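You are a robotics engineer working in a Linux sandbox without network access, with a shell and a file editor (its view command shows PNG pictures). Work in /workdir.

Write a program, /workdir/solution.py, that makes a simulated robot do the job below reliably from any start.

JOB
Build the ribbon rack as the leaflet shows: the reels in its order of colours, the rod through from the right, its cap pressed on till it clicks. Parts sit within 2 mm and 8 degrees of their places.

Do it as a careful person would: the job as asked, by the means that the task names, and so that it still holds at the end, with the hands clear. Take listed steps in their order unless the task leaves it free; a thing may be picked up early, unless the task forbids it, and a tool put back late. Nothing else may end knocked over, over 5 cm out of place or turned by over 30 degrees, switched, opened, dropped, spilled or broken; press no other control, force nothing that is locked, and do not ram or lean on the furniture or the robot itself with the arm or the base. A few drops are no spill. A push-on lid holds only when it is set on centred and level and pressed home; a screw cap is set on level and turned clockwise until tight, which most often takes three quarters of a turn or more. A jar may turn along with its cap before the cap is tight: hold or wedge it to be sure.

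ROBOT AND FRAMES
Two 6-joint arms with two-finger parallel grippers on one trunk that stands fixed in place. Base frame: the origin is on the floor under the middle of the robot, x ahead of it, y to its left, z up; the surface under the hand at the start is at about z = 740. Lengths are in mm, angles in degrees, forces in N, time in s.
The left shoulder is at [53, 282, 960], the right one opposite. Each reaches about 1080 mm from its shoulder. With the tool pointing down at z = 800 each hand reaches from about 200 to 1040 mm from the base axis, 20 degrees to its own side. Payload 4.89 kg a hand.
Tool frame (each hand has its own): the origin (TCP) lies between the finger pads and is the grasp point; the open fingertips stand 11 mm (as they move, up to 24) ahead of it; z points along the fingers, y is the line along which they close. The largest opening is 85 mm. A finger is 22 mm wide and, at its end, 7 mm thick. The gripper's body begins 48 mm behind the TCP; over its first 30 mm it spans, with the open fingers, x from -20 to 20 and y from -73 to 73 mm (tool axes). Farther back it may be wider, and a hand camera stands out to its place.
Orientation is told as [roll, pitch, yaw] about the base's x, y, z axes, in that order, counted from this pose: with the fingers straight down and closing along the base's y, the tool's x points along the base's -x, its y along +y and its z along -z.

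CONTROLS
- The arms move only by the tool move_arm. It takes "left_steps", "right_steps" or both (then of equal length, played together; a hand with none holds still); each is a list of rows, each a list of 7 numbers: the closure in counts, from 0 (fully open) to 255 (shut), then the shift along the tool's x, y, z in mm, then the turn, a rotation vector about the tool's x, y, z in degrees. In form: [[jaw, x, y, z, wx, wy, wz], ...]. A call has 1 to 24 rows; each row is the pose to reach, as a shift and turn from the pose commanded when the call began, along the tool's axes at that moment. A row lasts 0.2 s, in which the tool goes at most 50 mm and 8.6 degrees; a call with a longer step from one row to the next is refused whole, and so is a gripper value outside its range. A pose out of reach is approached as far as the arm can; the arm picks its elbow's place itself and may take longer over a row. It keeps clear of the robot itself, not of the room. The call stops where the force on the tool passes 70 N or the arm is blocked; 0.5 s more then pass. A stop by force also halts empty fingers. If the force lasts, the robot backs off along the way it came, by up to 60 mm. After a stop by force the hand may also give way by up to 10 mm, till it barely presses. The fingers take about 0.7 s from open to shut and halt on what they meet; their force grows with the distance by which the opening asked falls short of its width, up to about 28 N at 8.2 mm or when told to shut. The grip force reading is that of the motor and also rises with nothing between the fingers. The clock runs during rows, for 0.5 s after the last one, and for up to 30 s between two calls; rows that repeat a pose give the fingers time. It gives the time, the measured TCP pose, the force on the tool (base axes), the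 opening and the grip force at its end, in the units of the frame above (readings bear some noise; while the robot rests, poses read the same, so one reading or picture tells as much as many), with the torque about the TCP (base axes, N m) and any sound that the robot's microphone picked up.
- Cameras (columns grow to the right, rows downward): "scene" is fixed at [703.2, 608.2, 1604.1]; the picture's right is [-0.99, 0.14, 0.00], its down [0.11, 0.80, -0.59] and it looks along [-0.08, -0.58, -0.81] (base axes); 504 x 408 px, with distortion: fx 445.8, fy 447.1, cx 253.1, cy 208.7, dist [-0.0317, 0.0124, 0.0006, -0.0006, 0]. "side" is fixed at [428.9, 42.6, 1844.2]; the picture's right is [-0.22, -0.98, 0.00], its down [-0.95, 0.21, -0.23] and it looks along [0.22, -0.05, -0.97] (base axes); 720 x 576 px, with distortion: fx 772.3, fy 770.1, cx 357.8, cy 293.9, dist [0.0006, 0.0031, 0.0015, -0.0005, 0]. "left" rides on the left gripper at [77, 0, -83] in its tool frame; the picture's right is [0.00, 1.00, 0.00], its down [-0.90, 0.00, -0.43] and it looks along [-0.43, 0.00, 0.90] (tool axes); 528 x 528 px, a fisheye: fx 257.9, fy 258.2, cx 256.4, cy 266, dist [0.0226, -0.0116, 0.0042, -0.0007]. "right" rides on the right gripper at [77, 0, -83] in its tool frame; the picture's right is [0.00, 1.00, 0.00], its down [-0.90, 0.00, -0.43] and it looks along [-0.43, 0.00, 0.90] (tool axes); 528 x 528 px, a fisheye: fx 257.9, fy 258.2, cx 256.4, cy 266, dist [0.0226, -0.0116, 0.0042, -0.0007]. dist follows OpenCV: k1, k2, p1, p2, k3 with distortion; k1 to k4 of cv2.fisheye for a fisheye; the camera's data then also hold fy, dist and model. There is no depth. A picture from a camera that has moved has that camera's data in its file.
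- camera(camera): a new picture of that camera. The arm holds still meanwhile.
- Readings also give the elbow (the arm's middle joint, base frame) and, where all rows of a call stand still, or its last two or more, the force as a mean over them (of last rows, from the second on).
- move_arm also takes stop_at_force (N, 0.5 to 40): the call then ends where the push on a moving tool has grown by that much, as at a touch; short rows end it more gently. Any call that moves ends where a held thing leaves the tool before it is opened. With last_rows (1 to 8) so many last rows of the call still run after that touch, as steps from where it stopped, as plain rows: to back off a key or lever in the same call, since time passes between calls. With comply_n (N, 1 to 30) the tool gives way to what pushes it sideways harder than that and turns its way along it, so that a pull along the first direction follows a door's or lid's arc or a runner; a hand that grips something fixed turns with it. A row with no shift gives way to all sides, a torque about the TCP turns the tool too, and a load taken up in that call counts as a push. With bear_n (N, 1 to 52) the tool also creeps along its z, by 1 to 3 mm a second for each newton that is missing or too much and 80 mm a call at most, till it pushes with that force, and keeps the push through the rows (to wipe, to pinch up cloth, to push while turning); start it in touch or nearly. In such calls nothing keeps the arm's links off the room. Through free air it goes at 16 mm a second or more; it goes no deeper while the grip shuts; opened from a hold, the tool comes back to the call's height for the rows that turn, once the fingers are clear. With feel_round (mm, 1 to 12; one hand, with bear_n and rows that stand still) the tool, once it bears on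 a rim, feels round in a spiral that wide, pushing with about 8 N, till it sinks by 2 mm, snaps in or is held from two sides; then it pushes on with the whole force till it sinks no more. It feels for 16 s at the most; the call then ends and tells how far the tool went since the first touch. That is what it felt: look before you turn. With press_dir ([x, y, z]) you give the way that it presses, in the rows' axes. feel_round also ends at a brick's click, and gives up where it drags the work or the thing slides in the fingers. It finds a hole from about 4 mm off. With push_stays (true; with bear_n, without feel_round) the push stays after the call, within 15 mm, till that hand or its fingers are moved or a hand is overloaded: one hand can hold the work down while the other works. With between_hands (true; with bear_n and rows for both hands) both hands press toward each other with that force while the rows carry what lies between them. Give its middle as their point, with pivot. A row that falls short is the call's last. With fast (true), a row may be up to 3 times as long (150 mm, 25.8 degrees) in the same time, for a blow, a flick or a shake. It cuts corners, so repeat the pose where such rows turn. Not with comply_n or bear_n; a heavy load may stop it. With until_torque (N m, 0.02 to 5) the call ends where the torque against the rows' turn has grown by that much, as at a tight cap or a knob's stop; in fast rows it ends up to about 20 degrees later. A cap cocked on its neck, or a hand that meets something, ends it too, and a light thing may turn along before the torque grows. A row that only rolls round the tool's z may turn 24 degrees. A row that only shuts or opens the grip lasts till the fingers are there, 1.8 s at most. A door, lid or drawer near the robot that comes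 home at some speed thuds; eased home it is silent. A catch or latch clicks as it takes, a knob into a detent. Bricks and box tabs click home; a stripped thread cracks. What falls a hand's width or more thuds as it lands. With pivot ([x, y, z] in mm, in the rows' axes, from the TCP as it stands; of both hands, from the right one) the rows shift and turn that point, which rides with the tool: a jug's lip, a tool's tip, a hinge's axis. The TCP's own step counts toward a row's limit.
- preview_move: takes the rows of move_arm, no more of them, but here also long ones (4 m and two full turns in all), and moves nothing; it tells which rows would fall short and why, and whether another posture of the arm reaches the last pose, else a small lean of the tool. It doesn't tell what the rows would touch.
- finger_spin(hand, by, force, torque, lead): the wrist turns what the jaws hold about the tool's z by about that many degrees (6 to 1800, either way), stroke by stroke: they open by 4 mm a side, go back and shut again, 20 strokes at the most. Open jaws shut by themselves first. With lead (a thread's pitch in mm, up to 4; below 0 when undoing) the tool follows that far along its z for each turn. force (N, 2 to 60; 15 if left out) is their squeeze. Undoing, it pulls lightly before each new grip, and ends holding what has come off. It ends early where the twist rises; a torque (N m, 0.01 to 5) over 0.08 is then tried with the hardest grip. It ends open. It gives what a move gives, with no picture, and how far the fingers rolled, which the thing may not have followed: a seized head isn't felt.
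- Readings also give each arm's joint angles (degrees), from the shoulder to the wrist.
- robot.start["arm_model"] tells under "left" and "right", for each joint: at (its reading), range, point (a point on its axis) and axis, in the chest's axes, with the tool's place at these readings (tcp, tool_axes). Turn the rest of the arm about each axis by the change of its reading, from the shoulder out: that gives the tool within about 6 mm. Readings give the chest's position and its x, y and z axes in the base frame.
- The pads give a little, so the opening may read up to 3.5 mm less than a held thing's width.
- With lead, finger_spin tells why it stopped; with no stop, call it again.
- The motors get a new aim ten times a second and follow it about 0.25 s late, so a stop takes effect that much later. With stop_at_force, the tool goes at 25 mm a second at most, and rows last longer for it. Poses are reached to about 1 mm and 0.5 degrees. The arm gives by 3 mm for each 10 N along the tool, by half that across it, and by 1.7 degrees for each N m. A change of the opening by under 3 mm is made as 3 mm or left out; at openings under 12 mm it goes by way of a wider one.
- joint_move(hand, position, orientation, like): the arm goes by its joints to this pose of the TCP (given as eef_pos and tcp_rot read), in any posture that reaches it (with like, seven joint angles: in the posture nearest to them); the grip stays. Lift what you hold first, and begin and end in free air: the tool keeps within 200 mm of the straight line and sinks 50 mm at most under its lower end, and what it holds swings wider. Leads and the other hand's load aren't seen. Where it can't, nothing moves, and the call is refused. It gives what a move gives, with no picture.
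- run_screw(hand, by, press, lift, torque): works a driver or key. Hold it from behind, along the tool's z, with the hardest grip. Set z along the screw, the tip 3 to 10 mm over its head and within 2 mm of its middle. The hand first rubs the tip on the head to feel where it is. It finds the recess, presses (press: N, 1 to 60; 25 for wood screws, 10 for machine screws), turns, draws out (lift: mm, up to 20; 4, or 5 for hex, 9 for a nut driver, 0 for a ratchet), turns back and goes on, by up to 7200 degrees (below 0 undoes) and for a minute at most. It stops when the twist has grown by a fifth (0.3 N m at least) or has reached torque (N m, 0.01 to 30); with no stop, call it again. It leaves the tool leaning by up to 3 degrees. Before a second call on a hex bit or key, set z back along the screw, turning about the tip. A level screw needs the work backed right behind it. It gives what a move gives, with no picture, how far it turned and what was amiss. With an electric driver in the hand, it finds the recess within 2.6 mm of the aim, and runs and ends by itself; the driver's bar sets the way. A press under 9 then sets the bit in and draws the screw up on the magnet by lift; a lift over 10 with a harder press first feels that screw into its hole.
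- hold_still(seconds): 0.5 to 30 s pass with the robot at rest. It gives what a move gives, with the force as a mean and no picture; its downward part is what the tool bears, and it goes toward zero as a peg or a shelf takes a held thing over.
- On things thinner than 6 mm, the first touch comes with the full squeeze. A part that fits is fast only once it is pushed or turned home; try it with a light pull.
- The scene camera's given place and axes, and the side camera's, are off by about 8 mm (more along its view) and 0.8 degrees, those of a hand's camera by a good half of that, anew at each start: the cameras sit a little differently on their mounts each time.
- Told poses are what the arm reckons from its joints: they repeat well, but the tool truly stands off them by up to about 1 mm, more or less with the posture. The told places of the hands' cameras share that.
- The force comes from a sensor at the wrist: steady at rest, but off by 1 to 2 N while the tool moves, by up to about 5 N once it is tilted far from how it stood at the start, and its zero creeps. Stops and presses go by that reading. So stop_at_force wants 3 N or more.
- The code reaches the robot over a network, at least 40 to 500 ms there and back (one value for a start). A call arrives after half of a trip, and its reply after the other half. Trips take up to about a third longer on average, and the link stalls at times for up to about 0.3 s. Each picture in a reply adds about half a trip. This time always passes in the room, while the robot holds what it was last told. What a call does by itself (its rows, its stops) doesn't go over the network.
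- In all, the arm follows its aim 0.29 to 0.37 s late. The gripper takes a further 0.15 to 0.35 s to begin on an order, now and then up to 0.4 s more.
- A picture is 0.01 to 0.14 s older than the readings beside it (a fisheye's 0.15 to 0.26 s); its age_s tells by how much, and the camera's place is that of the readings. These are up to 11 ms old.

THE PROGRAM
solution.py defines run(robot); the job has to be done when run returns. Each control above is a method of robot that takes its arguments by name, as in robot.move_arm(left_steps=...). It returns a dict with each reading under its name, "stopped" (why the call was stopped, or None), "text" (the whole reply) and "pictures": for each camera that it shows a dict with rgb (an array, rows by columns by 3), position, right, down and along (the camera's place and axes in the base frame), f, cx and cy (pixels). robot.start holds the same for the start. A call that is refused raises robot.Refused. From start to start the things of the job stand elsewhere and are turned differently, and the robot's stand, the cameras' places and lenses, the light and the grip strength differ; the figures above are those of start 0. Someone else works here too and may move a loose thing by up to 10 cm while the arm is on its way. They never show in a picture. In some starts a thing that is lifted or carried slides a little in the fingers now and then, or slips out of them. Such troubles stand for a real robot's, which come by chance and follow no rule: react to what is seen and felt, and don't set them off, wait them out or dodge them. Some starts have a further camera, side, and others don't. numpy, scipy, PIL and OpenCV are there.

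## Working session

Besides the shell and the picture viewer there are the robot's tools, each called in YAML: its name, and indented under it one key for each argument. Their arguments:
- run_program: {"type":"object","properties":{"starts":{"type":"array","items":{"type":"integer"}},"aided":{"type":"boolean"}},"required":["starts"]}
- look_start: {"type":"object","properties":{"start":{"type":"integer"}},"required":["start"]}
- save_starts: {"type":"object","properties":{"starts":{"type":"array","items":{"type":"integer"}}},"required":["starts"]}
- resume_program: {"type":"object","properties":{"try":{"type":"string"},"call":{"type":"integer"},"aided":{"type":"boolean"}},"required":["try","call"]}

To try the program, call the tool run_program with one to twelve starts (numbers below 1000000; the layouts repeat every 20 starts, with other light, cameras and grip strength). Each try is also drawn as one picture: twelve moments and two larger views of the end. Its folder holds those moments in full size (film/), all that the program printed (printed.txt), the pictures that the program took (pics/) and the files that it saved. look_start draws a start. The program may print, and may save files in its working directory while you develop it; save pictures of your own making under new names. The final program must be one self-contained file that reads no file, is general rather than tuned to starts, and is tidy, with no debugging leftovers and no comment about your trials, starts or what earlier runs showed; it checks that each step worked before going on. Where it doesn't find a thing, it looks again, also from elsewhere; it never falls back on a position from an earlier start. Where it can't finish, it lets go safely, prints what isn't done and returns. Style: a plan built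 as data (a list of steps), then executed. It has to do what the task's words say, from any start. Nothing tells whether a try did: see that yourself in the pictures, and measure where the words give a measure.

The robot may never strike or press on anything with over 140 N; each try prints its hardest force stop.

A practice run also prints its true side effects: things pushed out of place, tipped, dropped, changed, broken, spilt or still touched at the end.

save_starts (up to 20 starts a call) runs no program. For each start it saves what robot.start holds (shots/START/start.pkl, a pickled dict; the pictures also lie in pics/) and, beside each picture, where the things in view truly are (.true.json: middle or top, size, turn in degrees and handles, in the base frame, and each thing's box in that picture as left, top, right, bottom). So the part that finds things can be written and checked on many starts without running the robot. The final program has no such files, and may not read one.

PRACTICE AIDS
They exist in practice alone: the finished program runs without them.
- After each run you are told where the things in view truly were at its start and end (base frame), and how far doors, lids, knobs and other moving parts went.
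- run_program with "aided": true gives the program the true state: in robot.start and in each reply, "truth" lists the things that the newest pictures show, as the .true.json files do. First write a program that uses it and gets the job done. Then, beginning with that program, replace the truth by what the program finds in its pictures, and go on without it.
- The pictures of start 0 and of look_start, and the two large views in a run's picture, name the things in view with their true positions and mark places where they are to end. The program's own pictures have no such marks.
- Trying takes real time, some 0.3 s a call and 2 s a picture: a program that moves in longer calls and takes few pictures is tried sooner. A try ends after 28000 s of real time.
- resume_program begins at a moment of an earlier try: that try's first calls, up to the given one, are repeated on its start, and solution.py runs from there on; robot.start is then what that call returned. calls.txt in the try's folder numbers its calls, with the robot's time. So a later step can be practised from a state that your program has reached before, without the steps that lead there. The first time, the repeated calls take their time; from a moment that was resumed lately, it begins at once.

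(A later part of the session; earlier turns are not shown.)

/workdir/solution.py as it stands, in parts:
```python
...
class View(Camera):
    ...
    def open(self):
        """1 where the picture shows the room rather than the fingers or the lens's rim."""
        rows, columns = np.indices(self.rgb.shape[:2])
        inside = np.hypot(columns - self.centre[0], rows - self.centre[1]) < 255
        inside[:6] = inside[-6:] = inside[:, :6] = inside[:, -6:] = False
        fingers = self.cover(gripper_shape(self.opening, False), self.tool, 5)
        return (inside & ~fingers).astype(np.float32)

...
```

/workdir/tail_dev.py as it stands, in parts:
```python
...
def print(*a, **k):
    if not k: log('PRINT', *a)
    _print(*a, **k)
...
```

View /workdir/runs/054_start228/film.png

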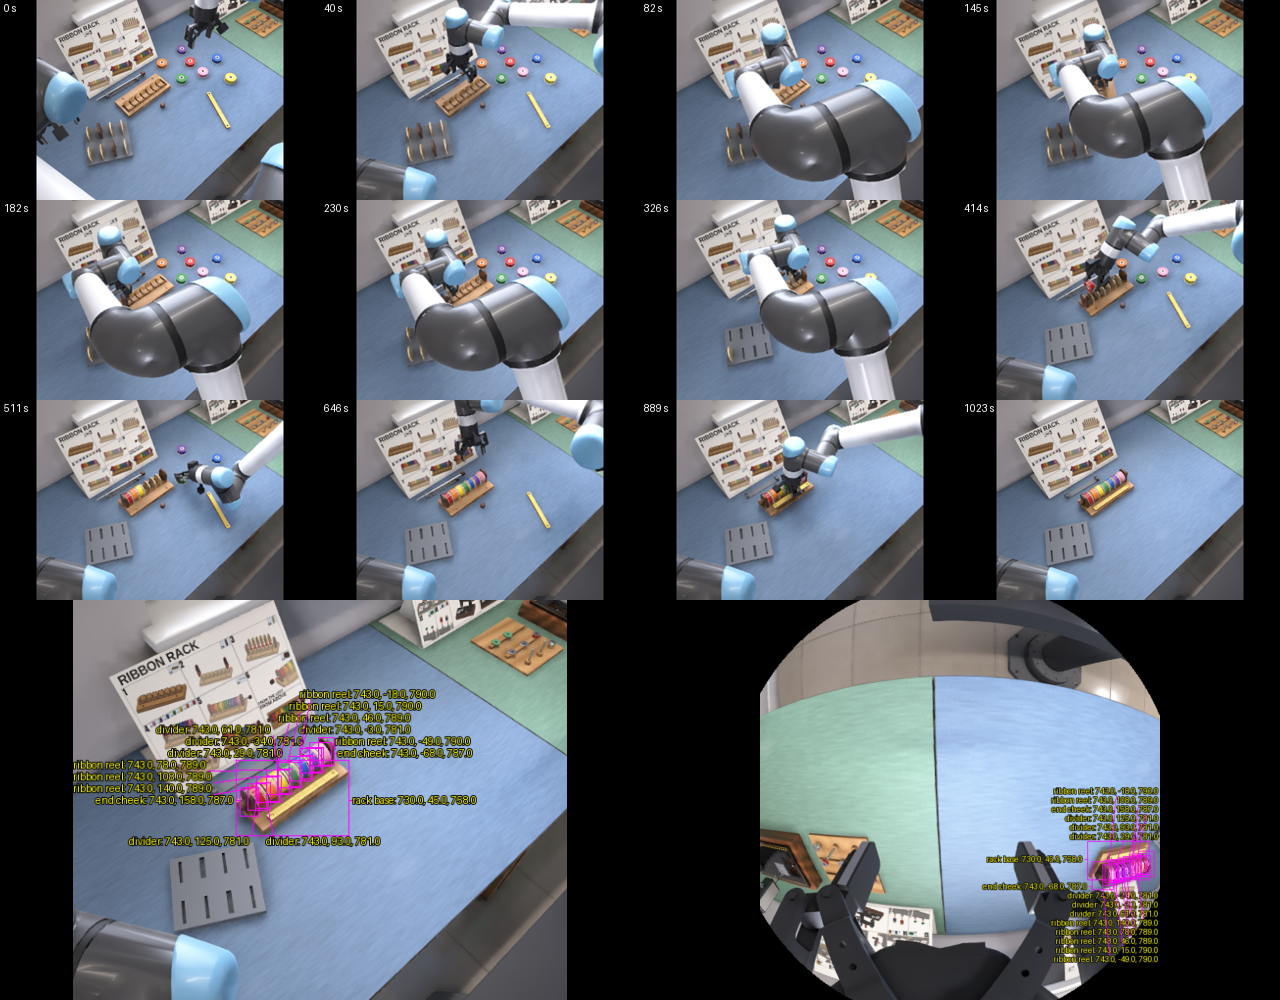

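```bash
cd /workdir; ls runs/054_start228/pics | tail -8; python3 - <<'E'
import glob,cv2,numpy as np
for name,starts in (('a',range(220,225)),('b',range(225,230))):
    cols=[]
    for s in starts:
        files=sorted(glob.glob(f'/workdir/runs/054_start{s}/pics/*.png'),key=lambda f:int(f.split('/')[-1].split('_')[0]))[-6:]
        ims=[]
        for f in (files[0],files[1],files[4],files[5]):
            im=cv2.imread(f)[130:370,110:410].copy(); cv2.putText(im,str(s),(5,20),0,.6,(0,255,255),2); ims.append(im)
        cols.append(np.hstack(ims))
    cv2.imwrite(f'/workdir/v/end_{name}.png',np.vstack(cols))
E
```

```text
465_left.json
465_left.png
467_left.json
467_left.png
470_right.json
470_right.png
472_right.json
472_right.png
```

View /workdir/v/end_a.png

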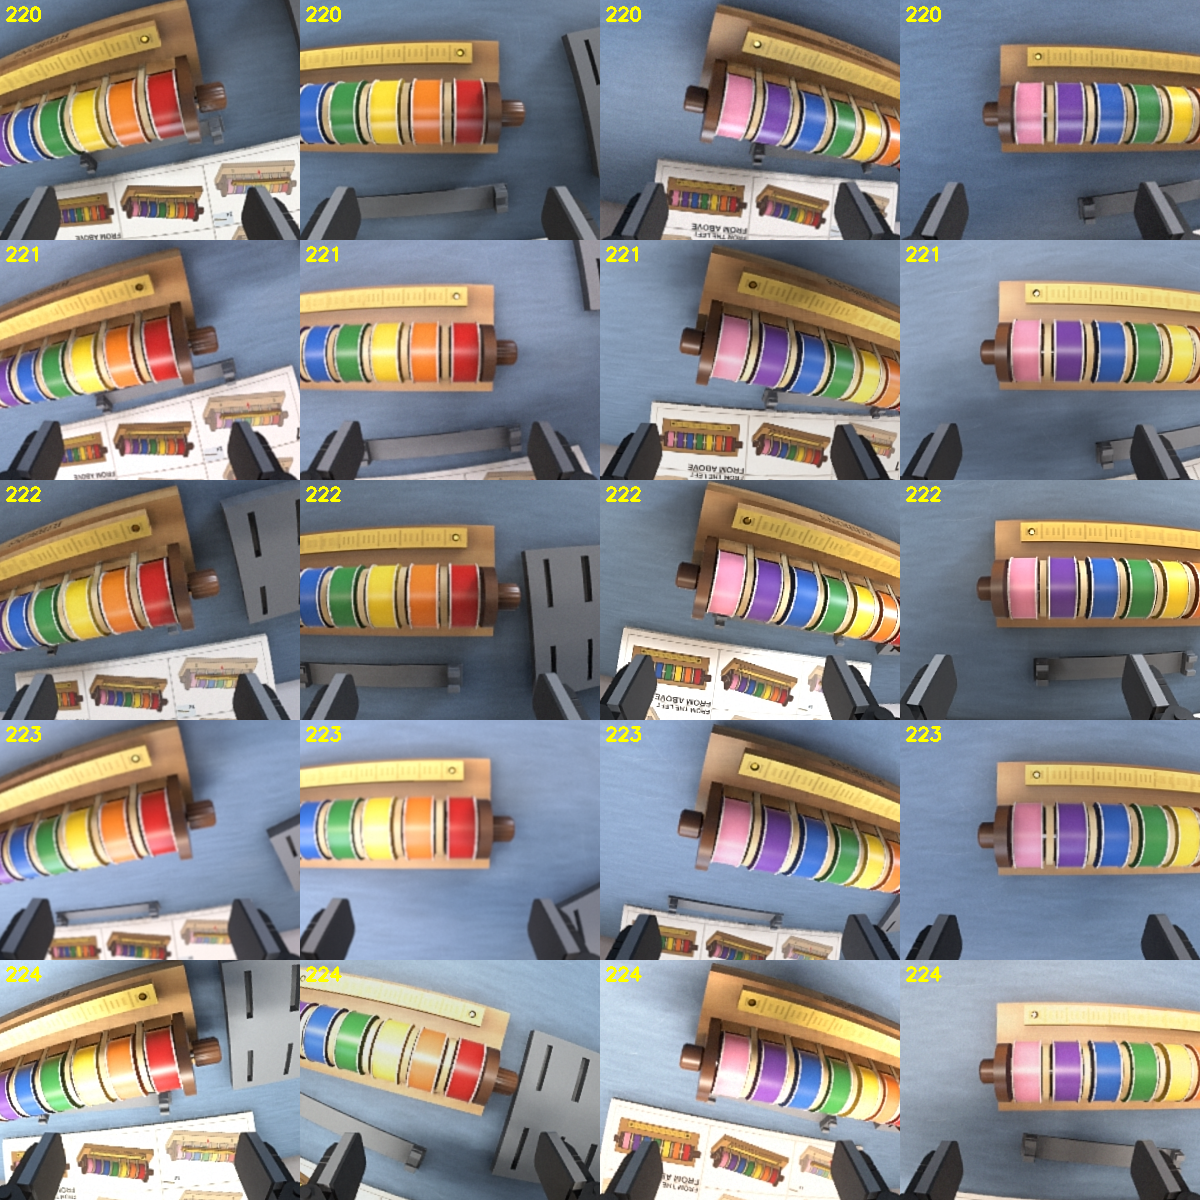

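View /workdir/v/end_b.png

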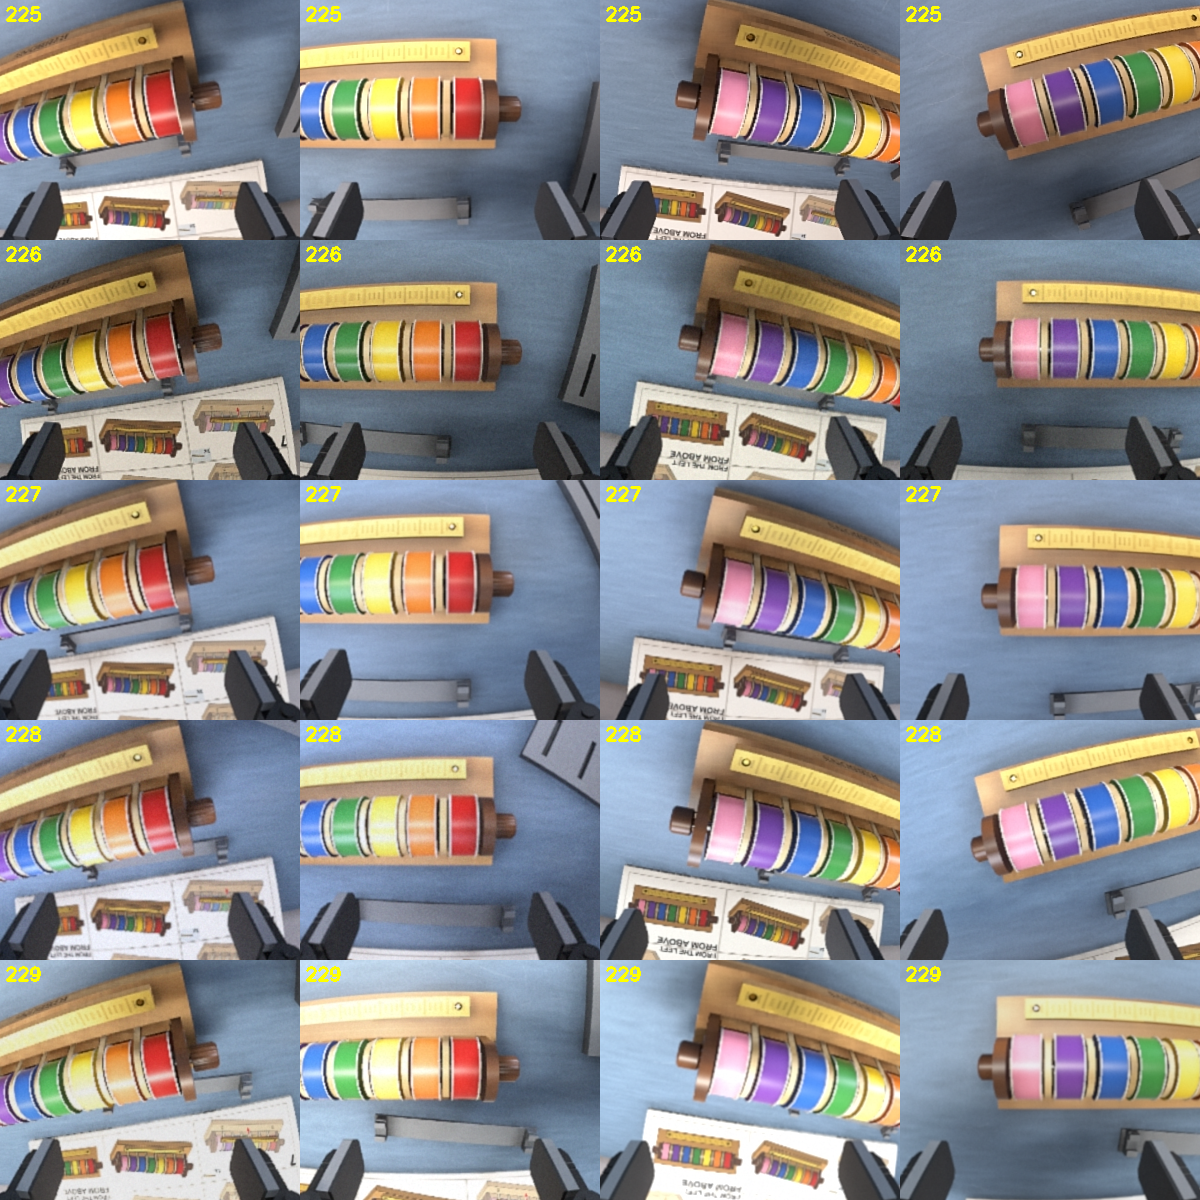

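```bash
cd /workdir; cmp solution.py solution_054.py && echo same; sed -n '1,32p' solution.py; grep -nEi "debug|todo|trial|start [0-9]|earlier|practice|truth|print\(|sleep" solution.py; python3 - <<'E'
import ast,collections,re
src=open('/workdir/solution.py').read(); tree=ast.parse(src)
words=collections.Counter(re.findall(r'[A-Za-z_]\w*',src))
names=[n.name for n in ast.walk(tree) if isinstance(n,(ast.FunctionDef,ast.ClassDef))]
names+=[t.id for n in tree.body if isinstance(n,ast.Assign) for tt in n.targets for t in ast.walk(tt) if isinstance(t,ast.Name)]
print('unused:',[n for n in names if words[n]<2], 'lines',src.count('\n'))
E
```

```text
same
"""Builds the ribbon rack: cheeks, dividers, reels, rod, cap and ruler.

Each part has a known shape. It is found by fitting that shape to the hand
cameras' pictures, taken with a grip that also suits its seat, measured in the
fingers beside the rack, and let in under a force guard. A part that is not
where it was, or that leaves the fingers, is searched for and taken again.
The job itself is the list PLAN at the end of the file.
"""
import collections
import contextlib
import functools
import itertools
import re
from dataclasses import dataclass, field, replace

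import cv2
import numpy as np
from numpy.linalg import norm
from scipy.ndimage import maximum_filter1d
from scipy.optimize import least_squares, linear_sum_assignment
from scipy.spatial.transform import Rotation

TABLE = 740.0


class Setback(Exception):
    """Something did not go as planned; the step may be tried again."""


# --------------------------------------------------------------------------
# Poses (4 x 4 matrices, mm and degrees)
# --------------------------------------------------------------------------
966:        """Improves the best few of some poses by trial, then by fitting."""
977:            trials = self.jitter(np.repeat(climbers, 30, 0), mm, np.degrees(mm / shape.radius), leeway, axes)
978:            trials[::30] = climbers
979:            scores = self.score(trials, 3 if mm > 2 else 1, chosen).reshape(-1, 30)
980:            climbers = trials.reshape(-1, 30, 4, 4)[np.arange(len(climbers)), scores.argmax(1)]
2338:            print(f"{due[0].title}: {setback}")
2342:    print("not done: " + ", ".join(step.title for step in due) if due else "the rack is built")
unused: ['run'] lines 2342
```

run_program:
  starts: [230,231,232,233,234,235,236,237,238,239]
  aided: false

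```text
start 230: the program ran to its end; ended at 990 s after 420 calls; force stops 0; side effects: none; picture: runs/055_start230/film.png
truly, at the start (base frame, mm): rack base middle [713.0, 1.0, 758.0], turned -97.0 degrees; end cheek middle [789.0, 335.0, 784.0], turned -79.0 degrees; divider middle [692.0, 363.0, 778.0], turned -79.0 degrees; divider middle [701.0, 318.0, 778.0], turned -79.0 degrees; divider middle [718.0, 228.0, 778.0], turned -79.0 degrees; divider middle [780.0, 380.0, 778.0], turned -79.0 degrees; divider middle [798.0, 290.0, 778.0], turned -79.0 degrees; divider middle [806.0, 245.0, 778.0], turned -79.0 degrees; end cheek middle [709.0, 273.0, 784.0], turned -79.0 degrees; ribbon reel middle [711.0, -308.0, 751.0], turned 92.0 degrees; ribbon reel middle [881.0, -320.0, 751.0], turned 151.0 degrees; ribbon reel middle [552.0, -424.0, 751.0], turned -176.0 degrees; ribbon reel middle [791.0, -229.0, 751.0], turned -165.0 degrees; ribbon reel middle [661.0, -388.0, 751.0], turned 161.0 degrees; ribbon reel middle [772.0, -386.0, 751.0], turned -94.0 degrees; ribbon reel middle [699.0, -218.0, 751.0], turned 82.0 degrees
truly, at the end (base frame, mm): rack base middle [712.0, 0.0, 758.0], turned -97.0 degrees; end cheek middle [712.0, -114.0, 787.0], turned -97.0 degrees; divider middle [720.0, -49.0, 781.0], turned -97.0 degrees; divider middle [724.0, -17.0, 781.0], turned -97.0 degrees; divider middle [735.0, 77.0, 781.0], turned -97.0 degrees; divider middle [716.0, -80.0, 781.0], turned -97.0 degrees; divider middle [728.0, 15.0, 781.0], turned -97.0 degrees; divider middle [731.0, 46.0, 781.0], turned -97.0 degrees; end cheek middle [739.0, 111.0, 787.0], turned -97.0 degrees; ribbon reel middle [737.0, 94.0, 790.0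], turned -7.0 degrees; ribbon reel middle [733.0, 61.0, 790.0], turned -7.0 degrees; ribbon reel middle [729.0, 30.0, 790.0], turned 173.0 degrees; ribbon reel middle [725.0, 0.0, 789.0], turned -7.0 degrees; ribbon reel middle [722.0, -32.0, 790.0], turned 173.0 degrees; ribbon reel middle [718.0, -63.0, 789.0], turned -7.0 degrees; ribbon reel middle [714.0, -95.0, 790.0], turned -7.0 degrees
the rack is built

start 231: the program ran to its end; ended at 1152 s after 427 calls; force stops 0; side effects: none; picture: runs/055_start231/film.png
truly, at the start (base frame, mm): rack base middle [458.0, -52.0, 758.0], turned -18.0 degrees; end cheek middle [632.0, 296.0, 784.0], turned -88.0 degrees; divider middle [540.0, 338.0, 778.0], turned -88.0 degrees; divider middle [542.0, 292.0, 778.0], turned -88.0 degrees; divider middle [546.0, 200.0, 778.0], turned -88.0 degrees; divider middle [630.0, 342.0, 778.0], turned -88.0 degrees; divider middle [634.0, 250.0, 778.0], turned -88.0 degrees; divider middle [636.0, 204.0, 778.0], turned -88.0 degrees; end cheek middle [544.0, 246.0, 784.0], turned -88.0 degrees; ribbon reel middle [542.0, -246.0, 751.0], turned 111.0 degrees; ribbon reel middle [751.0, -304.0, 751.0], turned -21.0 degrees; ribbon reel middle [415.0, -355.0, 751.0], turned 78.0 degrees; ribbon reel middle [646.0, -293.0, 751.0], turned 163.0 degrees; ribbon reel middle [573.0, -536.0, 751.0], turned 46.0 degrees; ribbon reel middle [842.0, -362.0, 751.0], turned 125.0 degrees; ribbon reel middle [530.0, -404.0, 751.0], turned 74.0 degrees
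truly, at the end (base frame, mm): rack base middle [640.0, -59.0, 758.0], turned -78.0 degrees; end cheek middle [676.0, -167.0, 787.0], turned -78.0 degrees; divider middle [662.0, -103.0, 781.0], turned -78.0 degrees; divider middle [656.0, -72.0, 781.0], turned -78.0 degrees; divider middle [637.0, 21.0, 781.0], turned -78.0 degrees; divider middle [669.0, -134.0, 781.0], turned -78.0 degrees; divider middle [650.0, -41.0, 781.0], turned -78.0 degrees; divider middle [643.0, -10.0, 781.0], turned -78.0 degrees; end cheek middle [630.0, 54.0, 787.0], turned -78.0 degrees; ribbon reel middle [633.0, 36.0, 789.0], turned 12.0 degrees; ribbon reel middle [640.0, 5.0, 790.0], turned 12.0 degrees; ribbon reel middle [646.0, -25.0, 789.0], turned -168.0 degrees; ribbon reel middle [653.0, -56.0, 789.0], turned -168.0 degrees; ribbon reel middle [659.0, -86.0, 790.0], turned -168.0 degrees; ribbon reel middle [666.0, -118.0, 790.0], turned -168.0 degrees; ribbon reel middle [672.0, -149.0, 790.0], turned -168.0 degrees
standing the base: the base is not where it was
the rack is built

start 232: the program ran to its end; ended at 1194 s after 432 calls; force stops 0; side effects: none; picture: runs/055_start232/film.png
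truly, at the start (base frame, mm): rack base middle [769.0, -13.0, 758.0], turned 79.0 degrees; end cheek middle [836.0, 351.0, 784.0], turned -71.0 degrees; divider middle [736.0, 365.0, 778.0], turned -71.0 degrees; divider middle [751.0, 321.0, 778.0], turned -71.0 degrees; divider middle [781.0, 234.0, 778.0], turned -71.0 degrees; divider middle [821.0, 394.0, 778.0], turned -71.0 degrees; divider middle [851.0, 307.0, 778.0], turned -71.0 degrees; divider middle [867.0, 264.0, 778.0], turned -71.0 degrees; end cheek middle [766.0, 278.0, 784.0], turned -71.0 degrees; ribbon reel middle [716.0, -308.0, 751.0], turned -105.0 degrees; ribbon reel middle [893.0, -175.0, 751.0], turned 177.0 degrees; ribbon reel middle [675.0, -429.0, 751.0], turned 26.0 degrees; ribbon reel middle [806.0, -201.0, 751.0], turned 71.0 degrees; ribbon reel middle [767.0, -389.0, 751.0], turned -174.0 degrees; ribbon reel middle [911.0, -315.0, 751.0], turned 75.0 degrees; ribbon reel middle [535.0, -220.0, 751.0], turned 139.0 degrees
truly, at the end (base frame, mm): rack base middle [744.0, 0.0, 758.0], turned -90.0 degrees; end cheek middle [758.0, -113.0, 787.0], turned -90.0 degrees; divider middle [758.0, -47.0, 781.0], turned -90.0 degrees; divider middle [758.0, -16.0, 781.0], turned -90.0 degrees; divider middle [757.0, 79.0, 781.0], turned -89.0 degrees; divider middle [758.0, -79.0, 781.0], turned -90.0 degrees; divider middle [757.0, 16.0, 781.0], turned -90.0 degrees; divider middle [757.0, 47.0, 781.0], turned -90.0 degrees; end cheek middle [756.0, 113.0, 787.0], turned -90.0 degrees; ribbon reel middle [757.0, 96.0, 789.0], turned -180.0 degrees; ribbon reel middle [757.0, 64.0, 790.0], turned 0.0 degrees; ribbon reel middle [757.0, 31.0, 790.0], turned 0.0 degrees; ribbon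 reel middle [757.0, 0.0, 789.0], turned 0.0 degrees; ribbon reel middle [758.0, -31.0, 790.0], turned -180.0 degrees; ribbon reel middle [758.0, -63.0, 789.0], turned -180.0 degrees; ribbon reel middle [758.0, -95.0, 790.0], turned -180.0 degrees
the rack is built

start 233: the program ran to its end; ended at 1336 s after 476 calls; force stops 0; side effects: none; picture: runs/055_start233/film.png
truly, at the start (base frame, mm): rack base middle [597.0, 65.0, 758.0], turned -33.0 degrees; end cheek middle [744.0, 334.0, 784.0], turned -113.0 degrees; divider middle [679.0, 412.0, 778.0], turned -113.0 degrees; divider middle [661.0, 369.0, 778.0], turned -113.0 degrees; divider middle [625.0, 285.0, 778.0], turned -113.0 degrees; divider middle [762.0, 377.0, 778.0], turned -113.0 degrees; divider middle [726.0, 292.0, 778.0], turned -113.0 degrees; divider middle [708.0, 250.0, 778.0], turned -113.0 degrees; end cheek middle [643.0, 327.0, 784.0], turned -113.0 degrees; ribbon reel middle [672.0, -304.0, 751.0], turned 104.0 degrees; ribbon reel middle [760.0, -179.0, 751.0], turned 101.0 degrees; ribbon reel middle [551.0, -473.0, 751.0], turned 68.0 degrees; ribbon reel middle [588.0, -104.0, 751.0], turned 62.0 degrees; ribbon reel middle [646.0, -416.0, 751.0], turned 130.0 degrees; ribbon reel middle [683.0, -195.0, 751.0], turned 90.0 degrees; ribbon reel middle [577.0, -297.0, 751.0], turned -100.0 degrees
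truly, at the end (base frame, mm): rack base middle [685.0, 1.0, 758.0], turned -78.0 degrees; end cheek middle [720.0, -106.0, 787.0], turned -78.0 degrees; divider middle [714.0, -74.0, 781.0], turned -78.0 degrees; divider middle [701.0, -11.0, 781.0], turned -78.0 degrees; divider middle [689.0, 51.0, 781.0], turned -78.0 degrees; divider middle [708.0, -43.0, 781.0], turned -78.0 degrees; divider middle [695.0, 20.0, 781.0], turned -78.0 degrees; divider middle [682.0, 82.0, 781.0], turned -78.0 degrees; end cheek middle [675.0, 115.0, 787.0], turned -79.0 degrees; ribbon reel middle [679.0, 97.0, 789.0], turned 12.0 degrees; ribbon reel middle [685.0, 66.0, 790.0], turned 12.0 degrees; ribbon reel middle [691.0, 35.0, 789.0], turned -168.0 degrees; ribbon reel middle [698.0, 5.0, 790.0], turned 12.0 degrees; ribbon reel middle [704.0, -27.0, 790.0], turned -168.0 degrees; ribbon reel middle [710.0, -58.0, 789.0], turned -168.0 degrees; ribbon reel middle [717.0, -89.0, 789.0], turned 12.0 degrees
orange reel: the orange reel is not where it was
orange reel: the orange reel is not where it was
green reel: the green reel is not where it was
the rack is built

start 234: the program ran to its end; ended at 1130 s after 438 calls; force stops 0; side effects: none; picture: runs/055_start234/film.png
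truly, at the start (base frame, mm): rack base middle [614.0, -79.0, 758.0], turned 179.0 degrees; end cheek middle [662.0, 245.0, 784.0], turned -63.0 degrees; divider middle [561.0, 245.0, 778.0], turned -63.0 degrees; divider middle [581.0, 204.0, 778.0], turned -63.0 degrees; divider middle [622.0, 122.0, 778.0], turned -63.0 degrees; divider middle [641.0, 286.0, 778.0], turned -63.0 degrees; divider middle [682.0, 204.0, 778.0], turned -63.0 degrees; divider middle [703.0, 162.0, 778.0], turned -63.0 degrees; end cheek middle [602.0, 163.0, 784.0], turned -63.0 degrees; ribbon reel middle [712.0, -441.0, 751.0], turned 158.0 degrees; ribbon reel middle [818.0, -279.0, 751.0], turned -157.0 degrees; ribbon reel middle [593.0, -592.0, 751.0], turned 78.0 degrees; ribbon reel middle [650.0, -216.0, 751.0], turned 145.0 degrees; ribbon reel middle [824.0, -580.0, 751.0], turned 143.0 degrees; ribbon reel middle [852.0, -370.0, 751.0], turned -63.0 degrees; ribbon reel middle [476.0, -316.0, 751.0], turned -9.0 degrees
truly, at the end (base frame, mm): rack base middle [685.0, -45.0, 758.0], turned -90.0 degrees; end cheek middle [699.0, -158.0, 787.0], turned -90.0 degrees; divider middle [698.0, -93.0, 781.0], turned -90.0 degrees; divider middle [698.0, -61.0, 781.0], turned -90.0 degrees; divider middle [698.0, 34.0, 781.0], turned -90.0 degrees; divider middle [698.0, -125.0, 781.0], turned -90.0 degrees; divider middle [698.0, -30.0, 781.0], turned -90.0 degrees; divider middle [698.0, 3.0, 781.0], turned -90.0 degrees; end cheek middle [698.0, 67.0, 787.0], turned -90.0 degrees; ribbon reel middle [698.0, 50.0, 790.0], turned -180.0 degrees; ribbon reel middle [698.0, 19.0, 790.0], turned -180.0 degrees; ribbon reel middle [698.0, -14.0, 789.0], turned 0.0 degrees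; ribbon reel middle [698.0, -45.0, 789.0], turned 0.0 degrees; ribbon reel middle [698.0, -77.0, 789.0], turned -180.0 degrees; ribbon reel middle [698.0, -108.0, 790.0], turned 0.0 degrees; ribbon reel middle [699.0, -140.0, 790.0], turned 0.0 degrees
the rack is built

start 235: the program ran to its end; ended at 1122 s after 449 calls; force stops 0; side effects: none; picture: runs/055_start235/film.png
truly, at the start (base frame, mm): rack base middle [619.0, -107.0, 758.0], turned -107.0 degrees; end cheek middle [795.0, 245.0, 784.0], turned -91.0 degrees; divider middle [706.0, 293.0, 778.0], turned -91.0 degrees; divider middle [705.0, 247.0, 778.0], turned -91.0 degrees; divider middle [704.0, 155.0, 778.0], turned -91.0 degrees; divider middle [796.0, 291.0, 778.0], turned -91.0 degrees; divider middle [795.0, 199.0, 778.0], turned -91.0 degrees; divider middle [794.0, 153.0, 778.0], turned -91.0 degrees; end cheek middle [705.0, 201.0, 784.0], turned -91.0 degrees; ribbon reel middle [662.0, -402.0, 751.0], turned 4.0 degrees; ribbon reel middle [818.0, -305.0, 751.0], turned 89.0 degrees; ribbon reel middle [564.0, -536.0, 751.0], turned 36.0 degrees; ribbon reel middle [833.0, -211.0, 751.0], turned -158.0 degrees; ribbon reel middle [830.0, -554.0, 751.0], turned 173.0 degrees; ribbon reel middle [781.0, -433.0, 751.0], turned -124.0 degrees; ribbon reel middle [529.0, -385.0, 751.0], turned -52.0 degrees
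truly, at the end (base frame, mm): rack base middle [619.0, -108.0, 758.0], turned -107.0 degrees; end cheek middle [598.0, -220.0, 787.0], turned -107.0 degrees; divider middle [608.0, -187.0, 781.0], turned -107.0 degrees; divider middle [627.0, -127.0, 781.0], turned -107.0 degrees; divider middle [645.0, -66.0, 781.0], turned -107.0 degrees; divider middle [618.0, -157.0, 781.0], turned -107.0 degrees; divider middle [636.0, -96.0, 781.0], turned -107.0 degrees; divider middle [654.0, -36.0, 781.0], turned -107.0 degrees; end cheek middle [664.0, -3.0, 787.0], turned -107.0 degrees; ribbon reel middle [659.0, -20.0, 790.0], turned -17.0 degrees; ribbon reel middle [650.0, -50.0, 790.0], turned -17.0 degrees; ribbon reel middle [640.0, -82.0, 789.0], turned -17.0 degrees; ribbon reel middle [631.0, -111.0, 789.0], turned -17.0 degrees; ribbon reel middle [622.0, -142.0, 789.0], turned 163.0 degrees; ribbon reel middle [613.0, -172.0, 789.0], turned -17.0 degrees; ribbon reel middle [604.0, -202.0, 790.0], turned -17.0 degrees
divider 5: the divider 5 has left the left hand
purple reel: the purple reel is not where it was
the rack is built

start 236: the program ran to its end; ended at 1004 s after 416 calls; force stops 0; side effects: none; picture: runs/055_start236/film.png
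truly, at the start (base frame, mm): rack base middle [716.0, 22.0, 758.0], turned -91.0 degrees; end cheek middle [628.0, 320.0, 784.0], turned -65.0 degrees; divider middle [527.0, 324.0, 778.0], turned -65.0 degrees; divider middle [546.0, 282.0, 778.0], turned -65.0 degrees; divider middle [585.0, 199.0, 778.0], turned -65.0 degrees; divider middle [609.0, 362.0, 778.0], turned -65.0 degrees; divider middle [647.0, 278.0, 778.0], turned -65.0 degrees; divider middle [667.0, 237.0, 778.0], turned -65.0 degrees; end cheek middle [566.0, 240.0, 784.0], turned -65.0 degrees; ribbon reel middle [800.0, -356.0, 751.0], turned 28.0 degrees; ribbon reel middle [792.0, -205.0, 751.0], turned -11.0 degrees; ribbon reel middle [563.0, -418.0, 751.0], turned -164.0 degrees; ribbon reel middle [678.0, -254.0, 751.0], turned 82.0 degrees; ribbon reel middle [758.0, -468.0, 751.0], turned 107.0 degrees; ribbon reel middle [961.0, -281.0, 751.0], turned -89.0 degrees; ribbon reel middle [551.0, -160.0, 751.0], turned -174.0 degrees
truly, at the end (base frame, mm): rack base middle [716.0, 22.0, 758.0], turned -91.0 degrees; end cheek middle [727.0, -91.0, 787.0], turned -91.0 degrees; divider middle [728.0, -25.0, 781.0], turned -91.0 degrees; divider middle [728.0, 6.0, 781.0], turned -91.0 degrees; divider middle [730.0, 102.0, 781.0], turned -91.0 degrees; divider middle [727.0, -57.0, 781.0], turned -91.0 degrees; divider middle [729.0, 38.0, 781.0], turned -91.0 degrees; divider middle [729.0, 70.0, 781.0], turned -91.0 degrees; end cheek middle [730.0, 135.0, 787.0], turned -91.0 degrees; ribbon reel middle [730.0, 117.0, 790.0], turned -1.0 degrees; ribbon reel middle [730.0, 87.0, 790.0], turned 179.0 degrees; ribbon reel middle [729.0, 54.0, 790.0], turned 179.0 degrees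; ribbon reel middle [729.0, 23.0, 789.0], turned -1.0 degrees; ribbon reel middle [728.0, -9.0, 790.0], turned -1.0 degrees; ribbon reel middle [728.0, -41.0, 790.0], turned -1.0 degrees; ribbon reel middle [727.0, -73.0, 790.0], turned 179.0 degrees
pink reel: the pink reel is not where it was
the rack is built

start 237: the program ran to its end; ended at 1216 s after 478 calls; force stops 0; side effects: none; picture: runs/055_start237/film.png
truly, at the start (base frame, mm): rack base middle [691.0, -139.0, 758.0], turned -89.0 degrees; end cheek middle [816.0, 130.0, 784.0], turned -91.0 degrees; divider middle [727.0, 177.0, 778.0], turned -91.0 degrees; divider middle [726.0, 131.0, 778.0], turned -91.0 degrees; divider middle [725.0, 39.0, 778.0], turned -91.0 degrees; divider middle [817.0, 176.0, 778.0], turned -91.0 degrees; divider middle [816.0, 84.0, 778.0], turned -91.0 degrees; divider middle [815.0, 38.0, 778.0], turned -91.0 degrees; end cheek middle [726.0, 85.0, 784.0], turned -91.0 degrees; ribbon reel middle [708.0, -456.0, 751.0], turned 111.0 degrees; ribbon reel middle [795.0, -317.0, 751.0], turned 98.0 degrees; ribbon reel middle [620.0, -576.0, 751.0], turned 107.0 degrees; ribbon reel middle [635.0, -346.0, 751.0], turned -1.0 degrees; ribbon reel middle [725.0, -568.0, 751.0], turned 58.0 degrees; ribbon reel middle [832.0, -460.0, 751.0], turned 51.0 degrees; ribbon reel middle [592.0, -456.0, 751.0], turned -3.0 degrees
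truly, at the end (base frame, mm): rack base middle [691.0, -139.0, 758.0], turned -89.0 degrees; end cheek middle [705.0, -252.0, 787.0], turned -89.0 degrees; divider middle [705.0, -218.0, 781.0], turned -89.0 degrees; divider middle [704.0, -155.0, 781.0], turned -89.0 degrees; divider middle [703.0, -91.0, 781.0], turned -89.0 degrees; divider middle [704.0, -186.0, 781.0], turned -89.0 degrees; divider middle [703.0, -123.0, 781.0], turned -89.0 degrees; divider middle [702.0, -60.0, 781.0], turned -89.0 degrees; end cheek middle [701.0, -26.0, 787.0], turned -89.0 degrees; ribbon reel middle [702.0, -44.0, 790.0], turned -179.0 degrees; ribbon reel middle [702.0, -76.0, 789.0], turned 1.0 degrees; ribbon reel middle [703.0, -107.0, 789.0], turned -179.0 degrees; ribbon reel middle [704.0, -138.0, 790.0], turned 1.0 degrees; ribbon reel middle [704.0, -170.0, 790.0], turned -179.0 degrees; ribbon reel middle [705.0, -202.0, 790.0], turned -179.0 degrees; ribbon reel middle [705.0, -234.0, 789.0], turned 1.0 degrees
red reel: the red reel is not where it was
red reel: the red reel is not where it was
blue reel: the blue reel has left the right hand
the rack is built

start 238: the program ran to its end; ended at 1054 s after 451 calls; force stops 0; side effects: none; picture: runs/055_start238/film.png
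truly, at the start (base frame, mm): rack base middle [655.0, -22.0, 758.0], turned -81.0 degrees; end cheek middle [744.0, 278.0, 784.0], turned -91.0 degrees; divider middle [654.0, 326.0, 778.0], turned -91.0 degrees; divider middle [654.0, 280.0, 778.0], turned -91.0 degrees; divider middle [652.0, 188.0, 778.0], turned -91.0 degrees; divider middle [744.0, 324.0, 778.0], turned -91.0 degrees; divider middle [743.0, 232.0, 778.0], turned -91.0 degrees; divider middle [742.0, 186.0, 778.0], turned -91.0 degrees; end cheek middle [653.0, 234.0, 784.0], turned -91.0 degrees; ribbon reel middle [609.0, -368.0, 751.0], turned 85.0 degrees; ribbon reel middle [776.0, -220.0, 751.0], turned 94.0 degrees; ribbon reel middle [486.0, -462.0, 751.0], turned -89.0 degrees; ribbon reel middle [592.0, -209.0, 751.0], turned -144.0 degrees; ribbon reel middle [713.0, -448.0, 751.0], turned -103.0 degrees; ribbon reel middle [850.0, -366.0, 751.0], turned 75.0 degrees; ribbon reel middle [434.0, -305.0, 751.0], turned 45.0 degrees
truly, at the end (base frame, mm): rack base middle [655.0, -22.0, 758.0], turned -81.0 degrees; end cheek middle [685.0, -131.0, 787.0], turned -81.0 degrees; divider middle [680.0, -98.0, 781.0], turned -81.0 degrees; divider middle [670.0, -35.0, 781.0], turned -81.0 degrees; divider middle [660.0, 27.0, 781.0], turned -81.0 degrees; divider middle [675.0, -67.0, 781.0], turned -81.0 degrees; divider middle [665.0, -4.0, 781.0], turned -81.0 degrees; divider middle [655.0, 59.0, 781.0], turned -81.0 degrees; end cheek middle [650.0, 92.0, 787.0], turned -81.0 degrees; ribbon reel middle [653.0, 74.0, 790.0], turned 9.0 degrees; ribbon reel middle [658.0, 44.0, 789.0], turned 9.0 degrees; ribbon reel middle [662.0, 12.0, 790.0], turned 9.0 degrees; ribbon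 reel middle [667.0, -19.0, 789.0], turned 9.0 degrees; ribbon reel middle [672.0, -51.0, 789.0], turned -171.0 degrees; ribbon reel middle [677.0, -82.0, 789.0], turned -171.0 degrees; ribbon reel middle [682.0, -114.0, 789.0], turned 9.0 degrees
green reel: the green reel is not where it was
the rack is built

start 239: the program ran to its end; ended at 1101 s after 449 calls; force stops 0; side effects: none; picture: runs/055_start239/film.png
truly, at the start (base frame, mm): rack base middle [688.0, -56.0, 758.0], turned -89.0 degrees; end cheek middle [752.0, 237.0, 784.0], turned -119.0 degrees; divider middle [696.0, 321.0, 778.0], turned -119.0 degrees; divider middle [673.0, 281.0, 778.0], turned -119.0 degrees; divider middle [628.0, 201.0, 778.0], turned -119.0 degrees; divider middle [774.0, 278.0, 778.0], turned -119.0 degrees; divider middle [729.0, 197.0, 778.0], turned -119.0 degrees; divider middle [707.0, 157.0, 778.0], turned -119.0 degrees; end cheek middle [651.0, 241.0, 784.0], turned -119.0 degrees; ribbon reel middle [774.0, -435.0, 751.0], turned 119.0 degrees; ribbon reel middle [815.0, -311.0, 751.0], turned -113.0 degrees; ribbon reel middle [569.0, -553.0, 751.0], turned -129.0 degrees; ribbon reel middle [694.0, -279.0, 751.0], turned 150.0 degrees; ribbon reel middle [756.0, -610.0, 751.0], turned -135.0 degrees; ribbon reel middle [855.0, -428.0, 751.0], turned -90.0 degrees; ribbon reel middle [522.0, -380.0, 751.0], turned -80.0 degrees
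truly, at the end (base frame, mm): rack base middle [688.0, -56.0, 758.0], turned -89.0 degrees; end cheek middle [698.0, 57.0, 787.0], turned -89.0 degrees; divider middle [702.0, -135.0, 781.0], turned -88.0 degrees; divider middle [701.0, -103.0, 781.0], turned -89.0 degrees; divider middle [700.0, -40.0, 781.0], turned -89.0 degrees; divider middle [701.0, -71.0, 781.0], turned -89.0 degrees; divider middle [700.0, -8.0, 781.0], turned -89.0 degrees; divider middle [699.0, 24.0, 781.0], turned -88.0 degrees; end cheek middle [703.0, -169.0, 787.0], turned -89.0 degrees; ribbon reel middle [699.0, 41.0, 790.0], turned 1.0 degrees; ribbon reel middle [699.0, 8.0, 790.0], turned -179.0 degrees; ribbon reel middle [700.0, -23.0, 790.0], turned -179.0 degrees; ribbon reel middle [701.0, -55.0, 789.0], turned 1.0 degrees; ribbon reel middle [701.0, -87.0, 789.0], turned -179.0 degrees; ribbon reel middle [702.0, -118.0, 789.0], turned 1.0 degrees; ribbon reel middle [703.0, -151.0, 789.0], turned 1.0 degrees
divider 6: the divider 6 has left the left hand
the rack is built
```

```bash
cd /workdir; python3 - <<'E'
import numpy as np
R={230:((712,0,-97),[(712,-114),(739,111)],[(720,-49),(724,-17),(735,77),(716,-80),(728,15),(731,46)],[(737,94),(733,61),(729,30),(725,0),(722,-32),(718,-63),(714,-95)]),
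231:((640,-59,-78),[(676,-167),(630,54)],[(662,-103),(656,-72),(637,21),(669,-134),(650,-41),(643,-10)],[(633,36),(640,5),(646,-25),(653,-56),(659,-86),(666,-118),(672,-149)]),
232:((744,0,-90),[(758,-113),(756,113)],[(758,-47),(758,-16),(757,79),(758,-79),(757,16),(757,47)],[(757,96),(757,64),(757,31),(757,0),(758,-31),(758,-63),(758,-95)]),
233:((685,1,-78),[(720,-106),(675,115)],[(714,-74),(701,-11),(689,51),(708,-43),(695,20),(682,82)],[(679,97),(685,66),(691,35),(698,5),(704,-27),(710,-58),(717,-89)]),
234:((685,-45,-90),[(699,-158),(698,67)],[(698,y) for y in(-93,-61,34,-125,-30,3)],[(698,50),(698,19),(698,-14),(698,-45),(698,-77),(698,-108),(699,-140)]),
235:((619,-108,-107),[(598,-220),(664,-3)],[(608,-187),(627,-127),(645,-66),(618,-157),(636,-96),(654,-36)],[(659,-20),(650,-50),(640,-82),(631,-111),(622,-142),(613,-172),(604,-202)]),
236:((716,22,-91),[(727,-91),(730,135)],[(728,-25),(728,6),(730,102),(727,-57),(729,38),(729,70)],[(730,117),(730,87),(729,54),(729,23),(728,-9),(728,-41),(727,-73)]),
237:((691,-139,-89),[(705,-252),(701,-26)],[(705,-218),(704,-155),(703,-91),(704,-186),(703,-123),(702,-60)],[(702,-44),(702,-76),(703,-107),(704,-138),(704,-170),(705,-202),(705,-234)]),
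238:((655,-22,-81),[(685,-131),(650,92)],[(680,-98),(670,-35),(660,27),(675,-67),(665,-4),(655,59)],[(653,74),(658,44),(662,12),(667,-19),(672,-51),(677,-82),(682,-114)]),
239:((688,-56,-89),[(698,57),(703,-169)],[(702,-135),(701,-103),(700,-40),(701,-71),(700,-8),(699,24)],[(699,41),(699,8),(700,-23),(701,-55),(701,-87),(702,-118),(703,-151)])}
for s,((x,y,a),C,D,Q) in R.items():
    a=np.radians(a); M=np.array([[np.cos(a),np.sin(a)],[-np.sin(a),np.cos(a)]]); f=lambda P:(np.array(P)-(x,y))@M.T
    c=f(C); c=c[np.argsort(c[:,0])]-[(-113.3,13),(113.3,13)]; d=f(D); d=d[np.argsort(d[:,0])]-[((i-2.5)*31.8,13) for i in range(6)]; q=f(Q)-[((i-3)*31.8,13) for i in range(7)]
    print(s,*[f'{n} {np.hypot(*e.T).max():.1f}' for n,e in(('cheeks',c),('dividers',d),('reels in colour order',q))],q[:,0].round(1))
E
python3 - <<'E'
import glob,cv2,numpy as np
rows=[]
for pair in np.arange(230,240).reshape(5,2):
    ims=[]
    for s in pair:
        files=sorted(glob.glob(f'/workdir/runs/055_start{s}/pics/*.png'),key=lambda f:int(f.split('/')[-1].split('_')[0]))[-6:]
        for f in (files[0],files[4]):
            im=cv2.imread(f)[120:360,100:420].copy(); cv2.putText(im,str(s),(5,20),0,.6,(0,255,255),2); ims.append(im)
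    rows.append(np.hstack(ims))
cv2.imwrite('/workdir/v/end_a.png',np.vstack(rows))
E
cmp solution.py solution_054.py && cmp solution.py runs/055_start239/solution.py && echo same
```

```text
230 cheeks 0.9 dividers 1.4 reels in colour order 1.9 [-0.9  0.5 -0.  -1.6 -1.3 -1.8 -1.4]
231 cheeks 1.0 dividers 0.9 reels in colour order 1.4 [ 1.   1.  -0.2 -0.2 -1.4 -0.5 -0.7]
232 cheeks 1.0 dividers 1.2 reels in colour order 1.3 [-0.6 -0.4  0.8  0.  -0.8 -0.6 -0.4]
233 cheeks 1.7 dividers 1.4 reels in colour order 1.3 [ 0.3  0.  -0.2 -1.2 -0.5 -0.7 -0.7]
234 cheeks 1.3 dividers 0.9 reels in colour order 1.1 [ 0.4 -0.4  0.8  0.   0.2 -0.6 -0.4]
235 cheeks 0.7 dividers 0.8 reels in colour order 1.1 [-0.4 -0.9  0.8 -0.6 -0.2 -0.6 -1.1]
236 cheeks 1.0 dividers 1.0 reels in colour order 1.6 [ 0.2 -1.6 -0.4 -1.2 -1.  -0.8 -0.6]
237 cheeks 1.1 dividers 1.0 reels in colour order 1.2 [ 0.6  0.8  0.  -0.8 -0.6 -0.4 -0.2]
238 cheeks 1.0 dividers 0.7 reels in colour order 1.3 [ 0.3 -1.1 -0.7 -1.1 -0.5 -0.9 -0.3]
239 cheeks 1.1 dividers 1.0 reels in colour order 1.4 [-1.4 -0.2 -1.  -0.8 -0.6 -1.4 -0.2]
same
```

View /workdir/v/end_a.png

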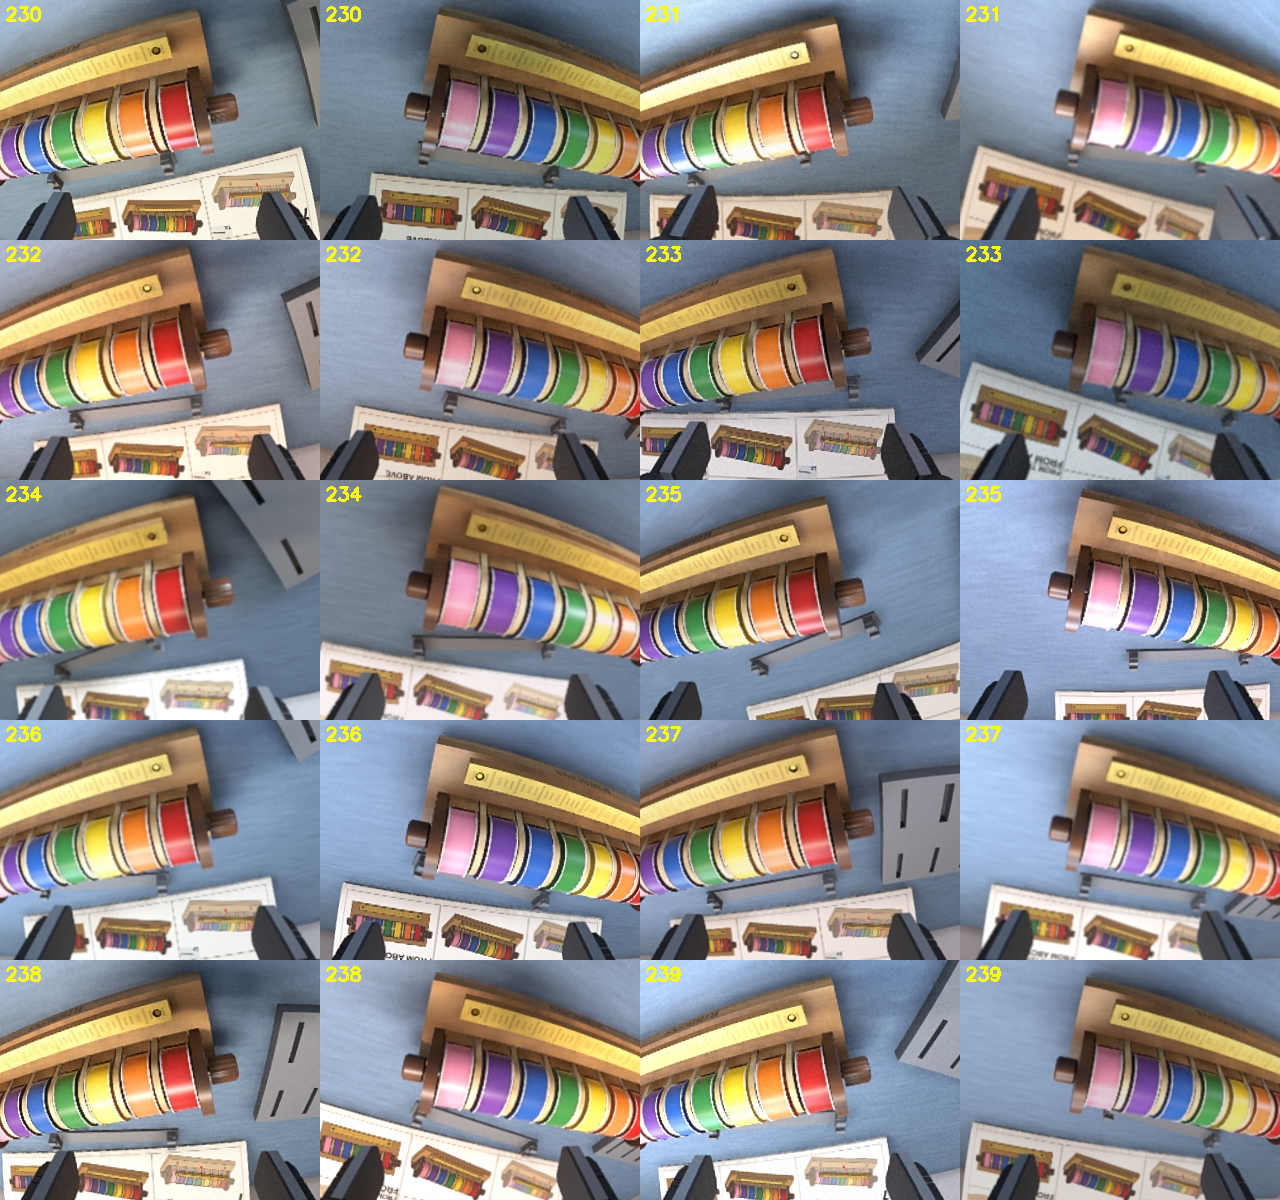

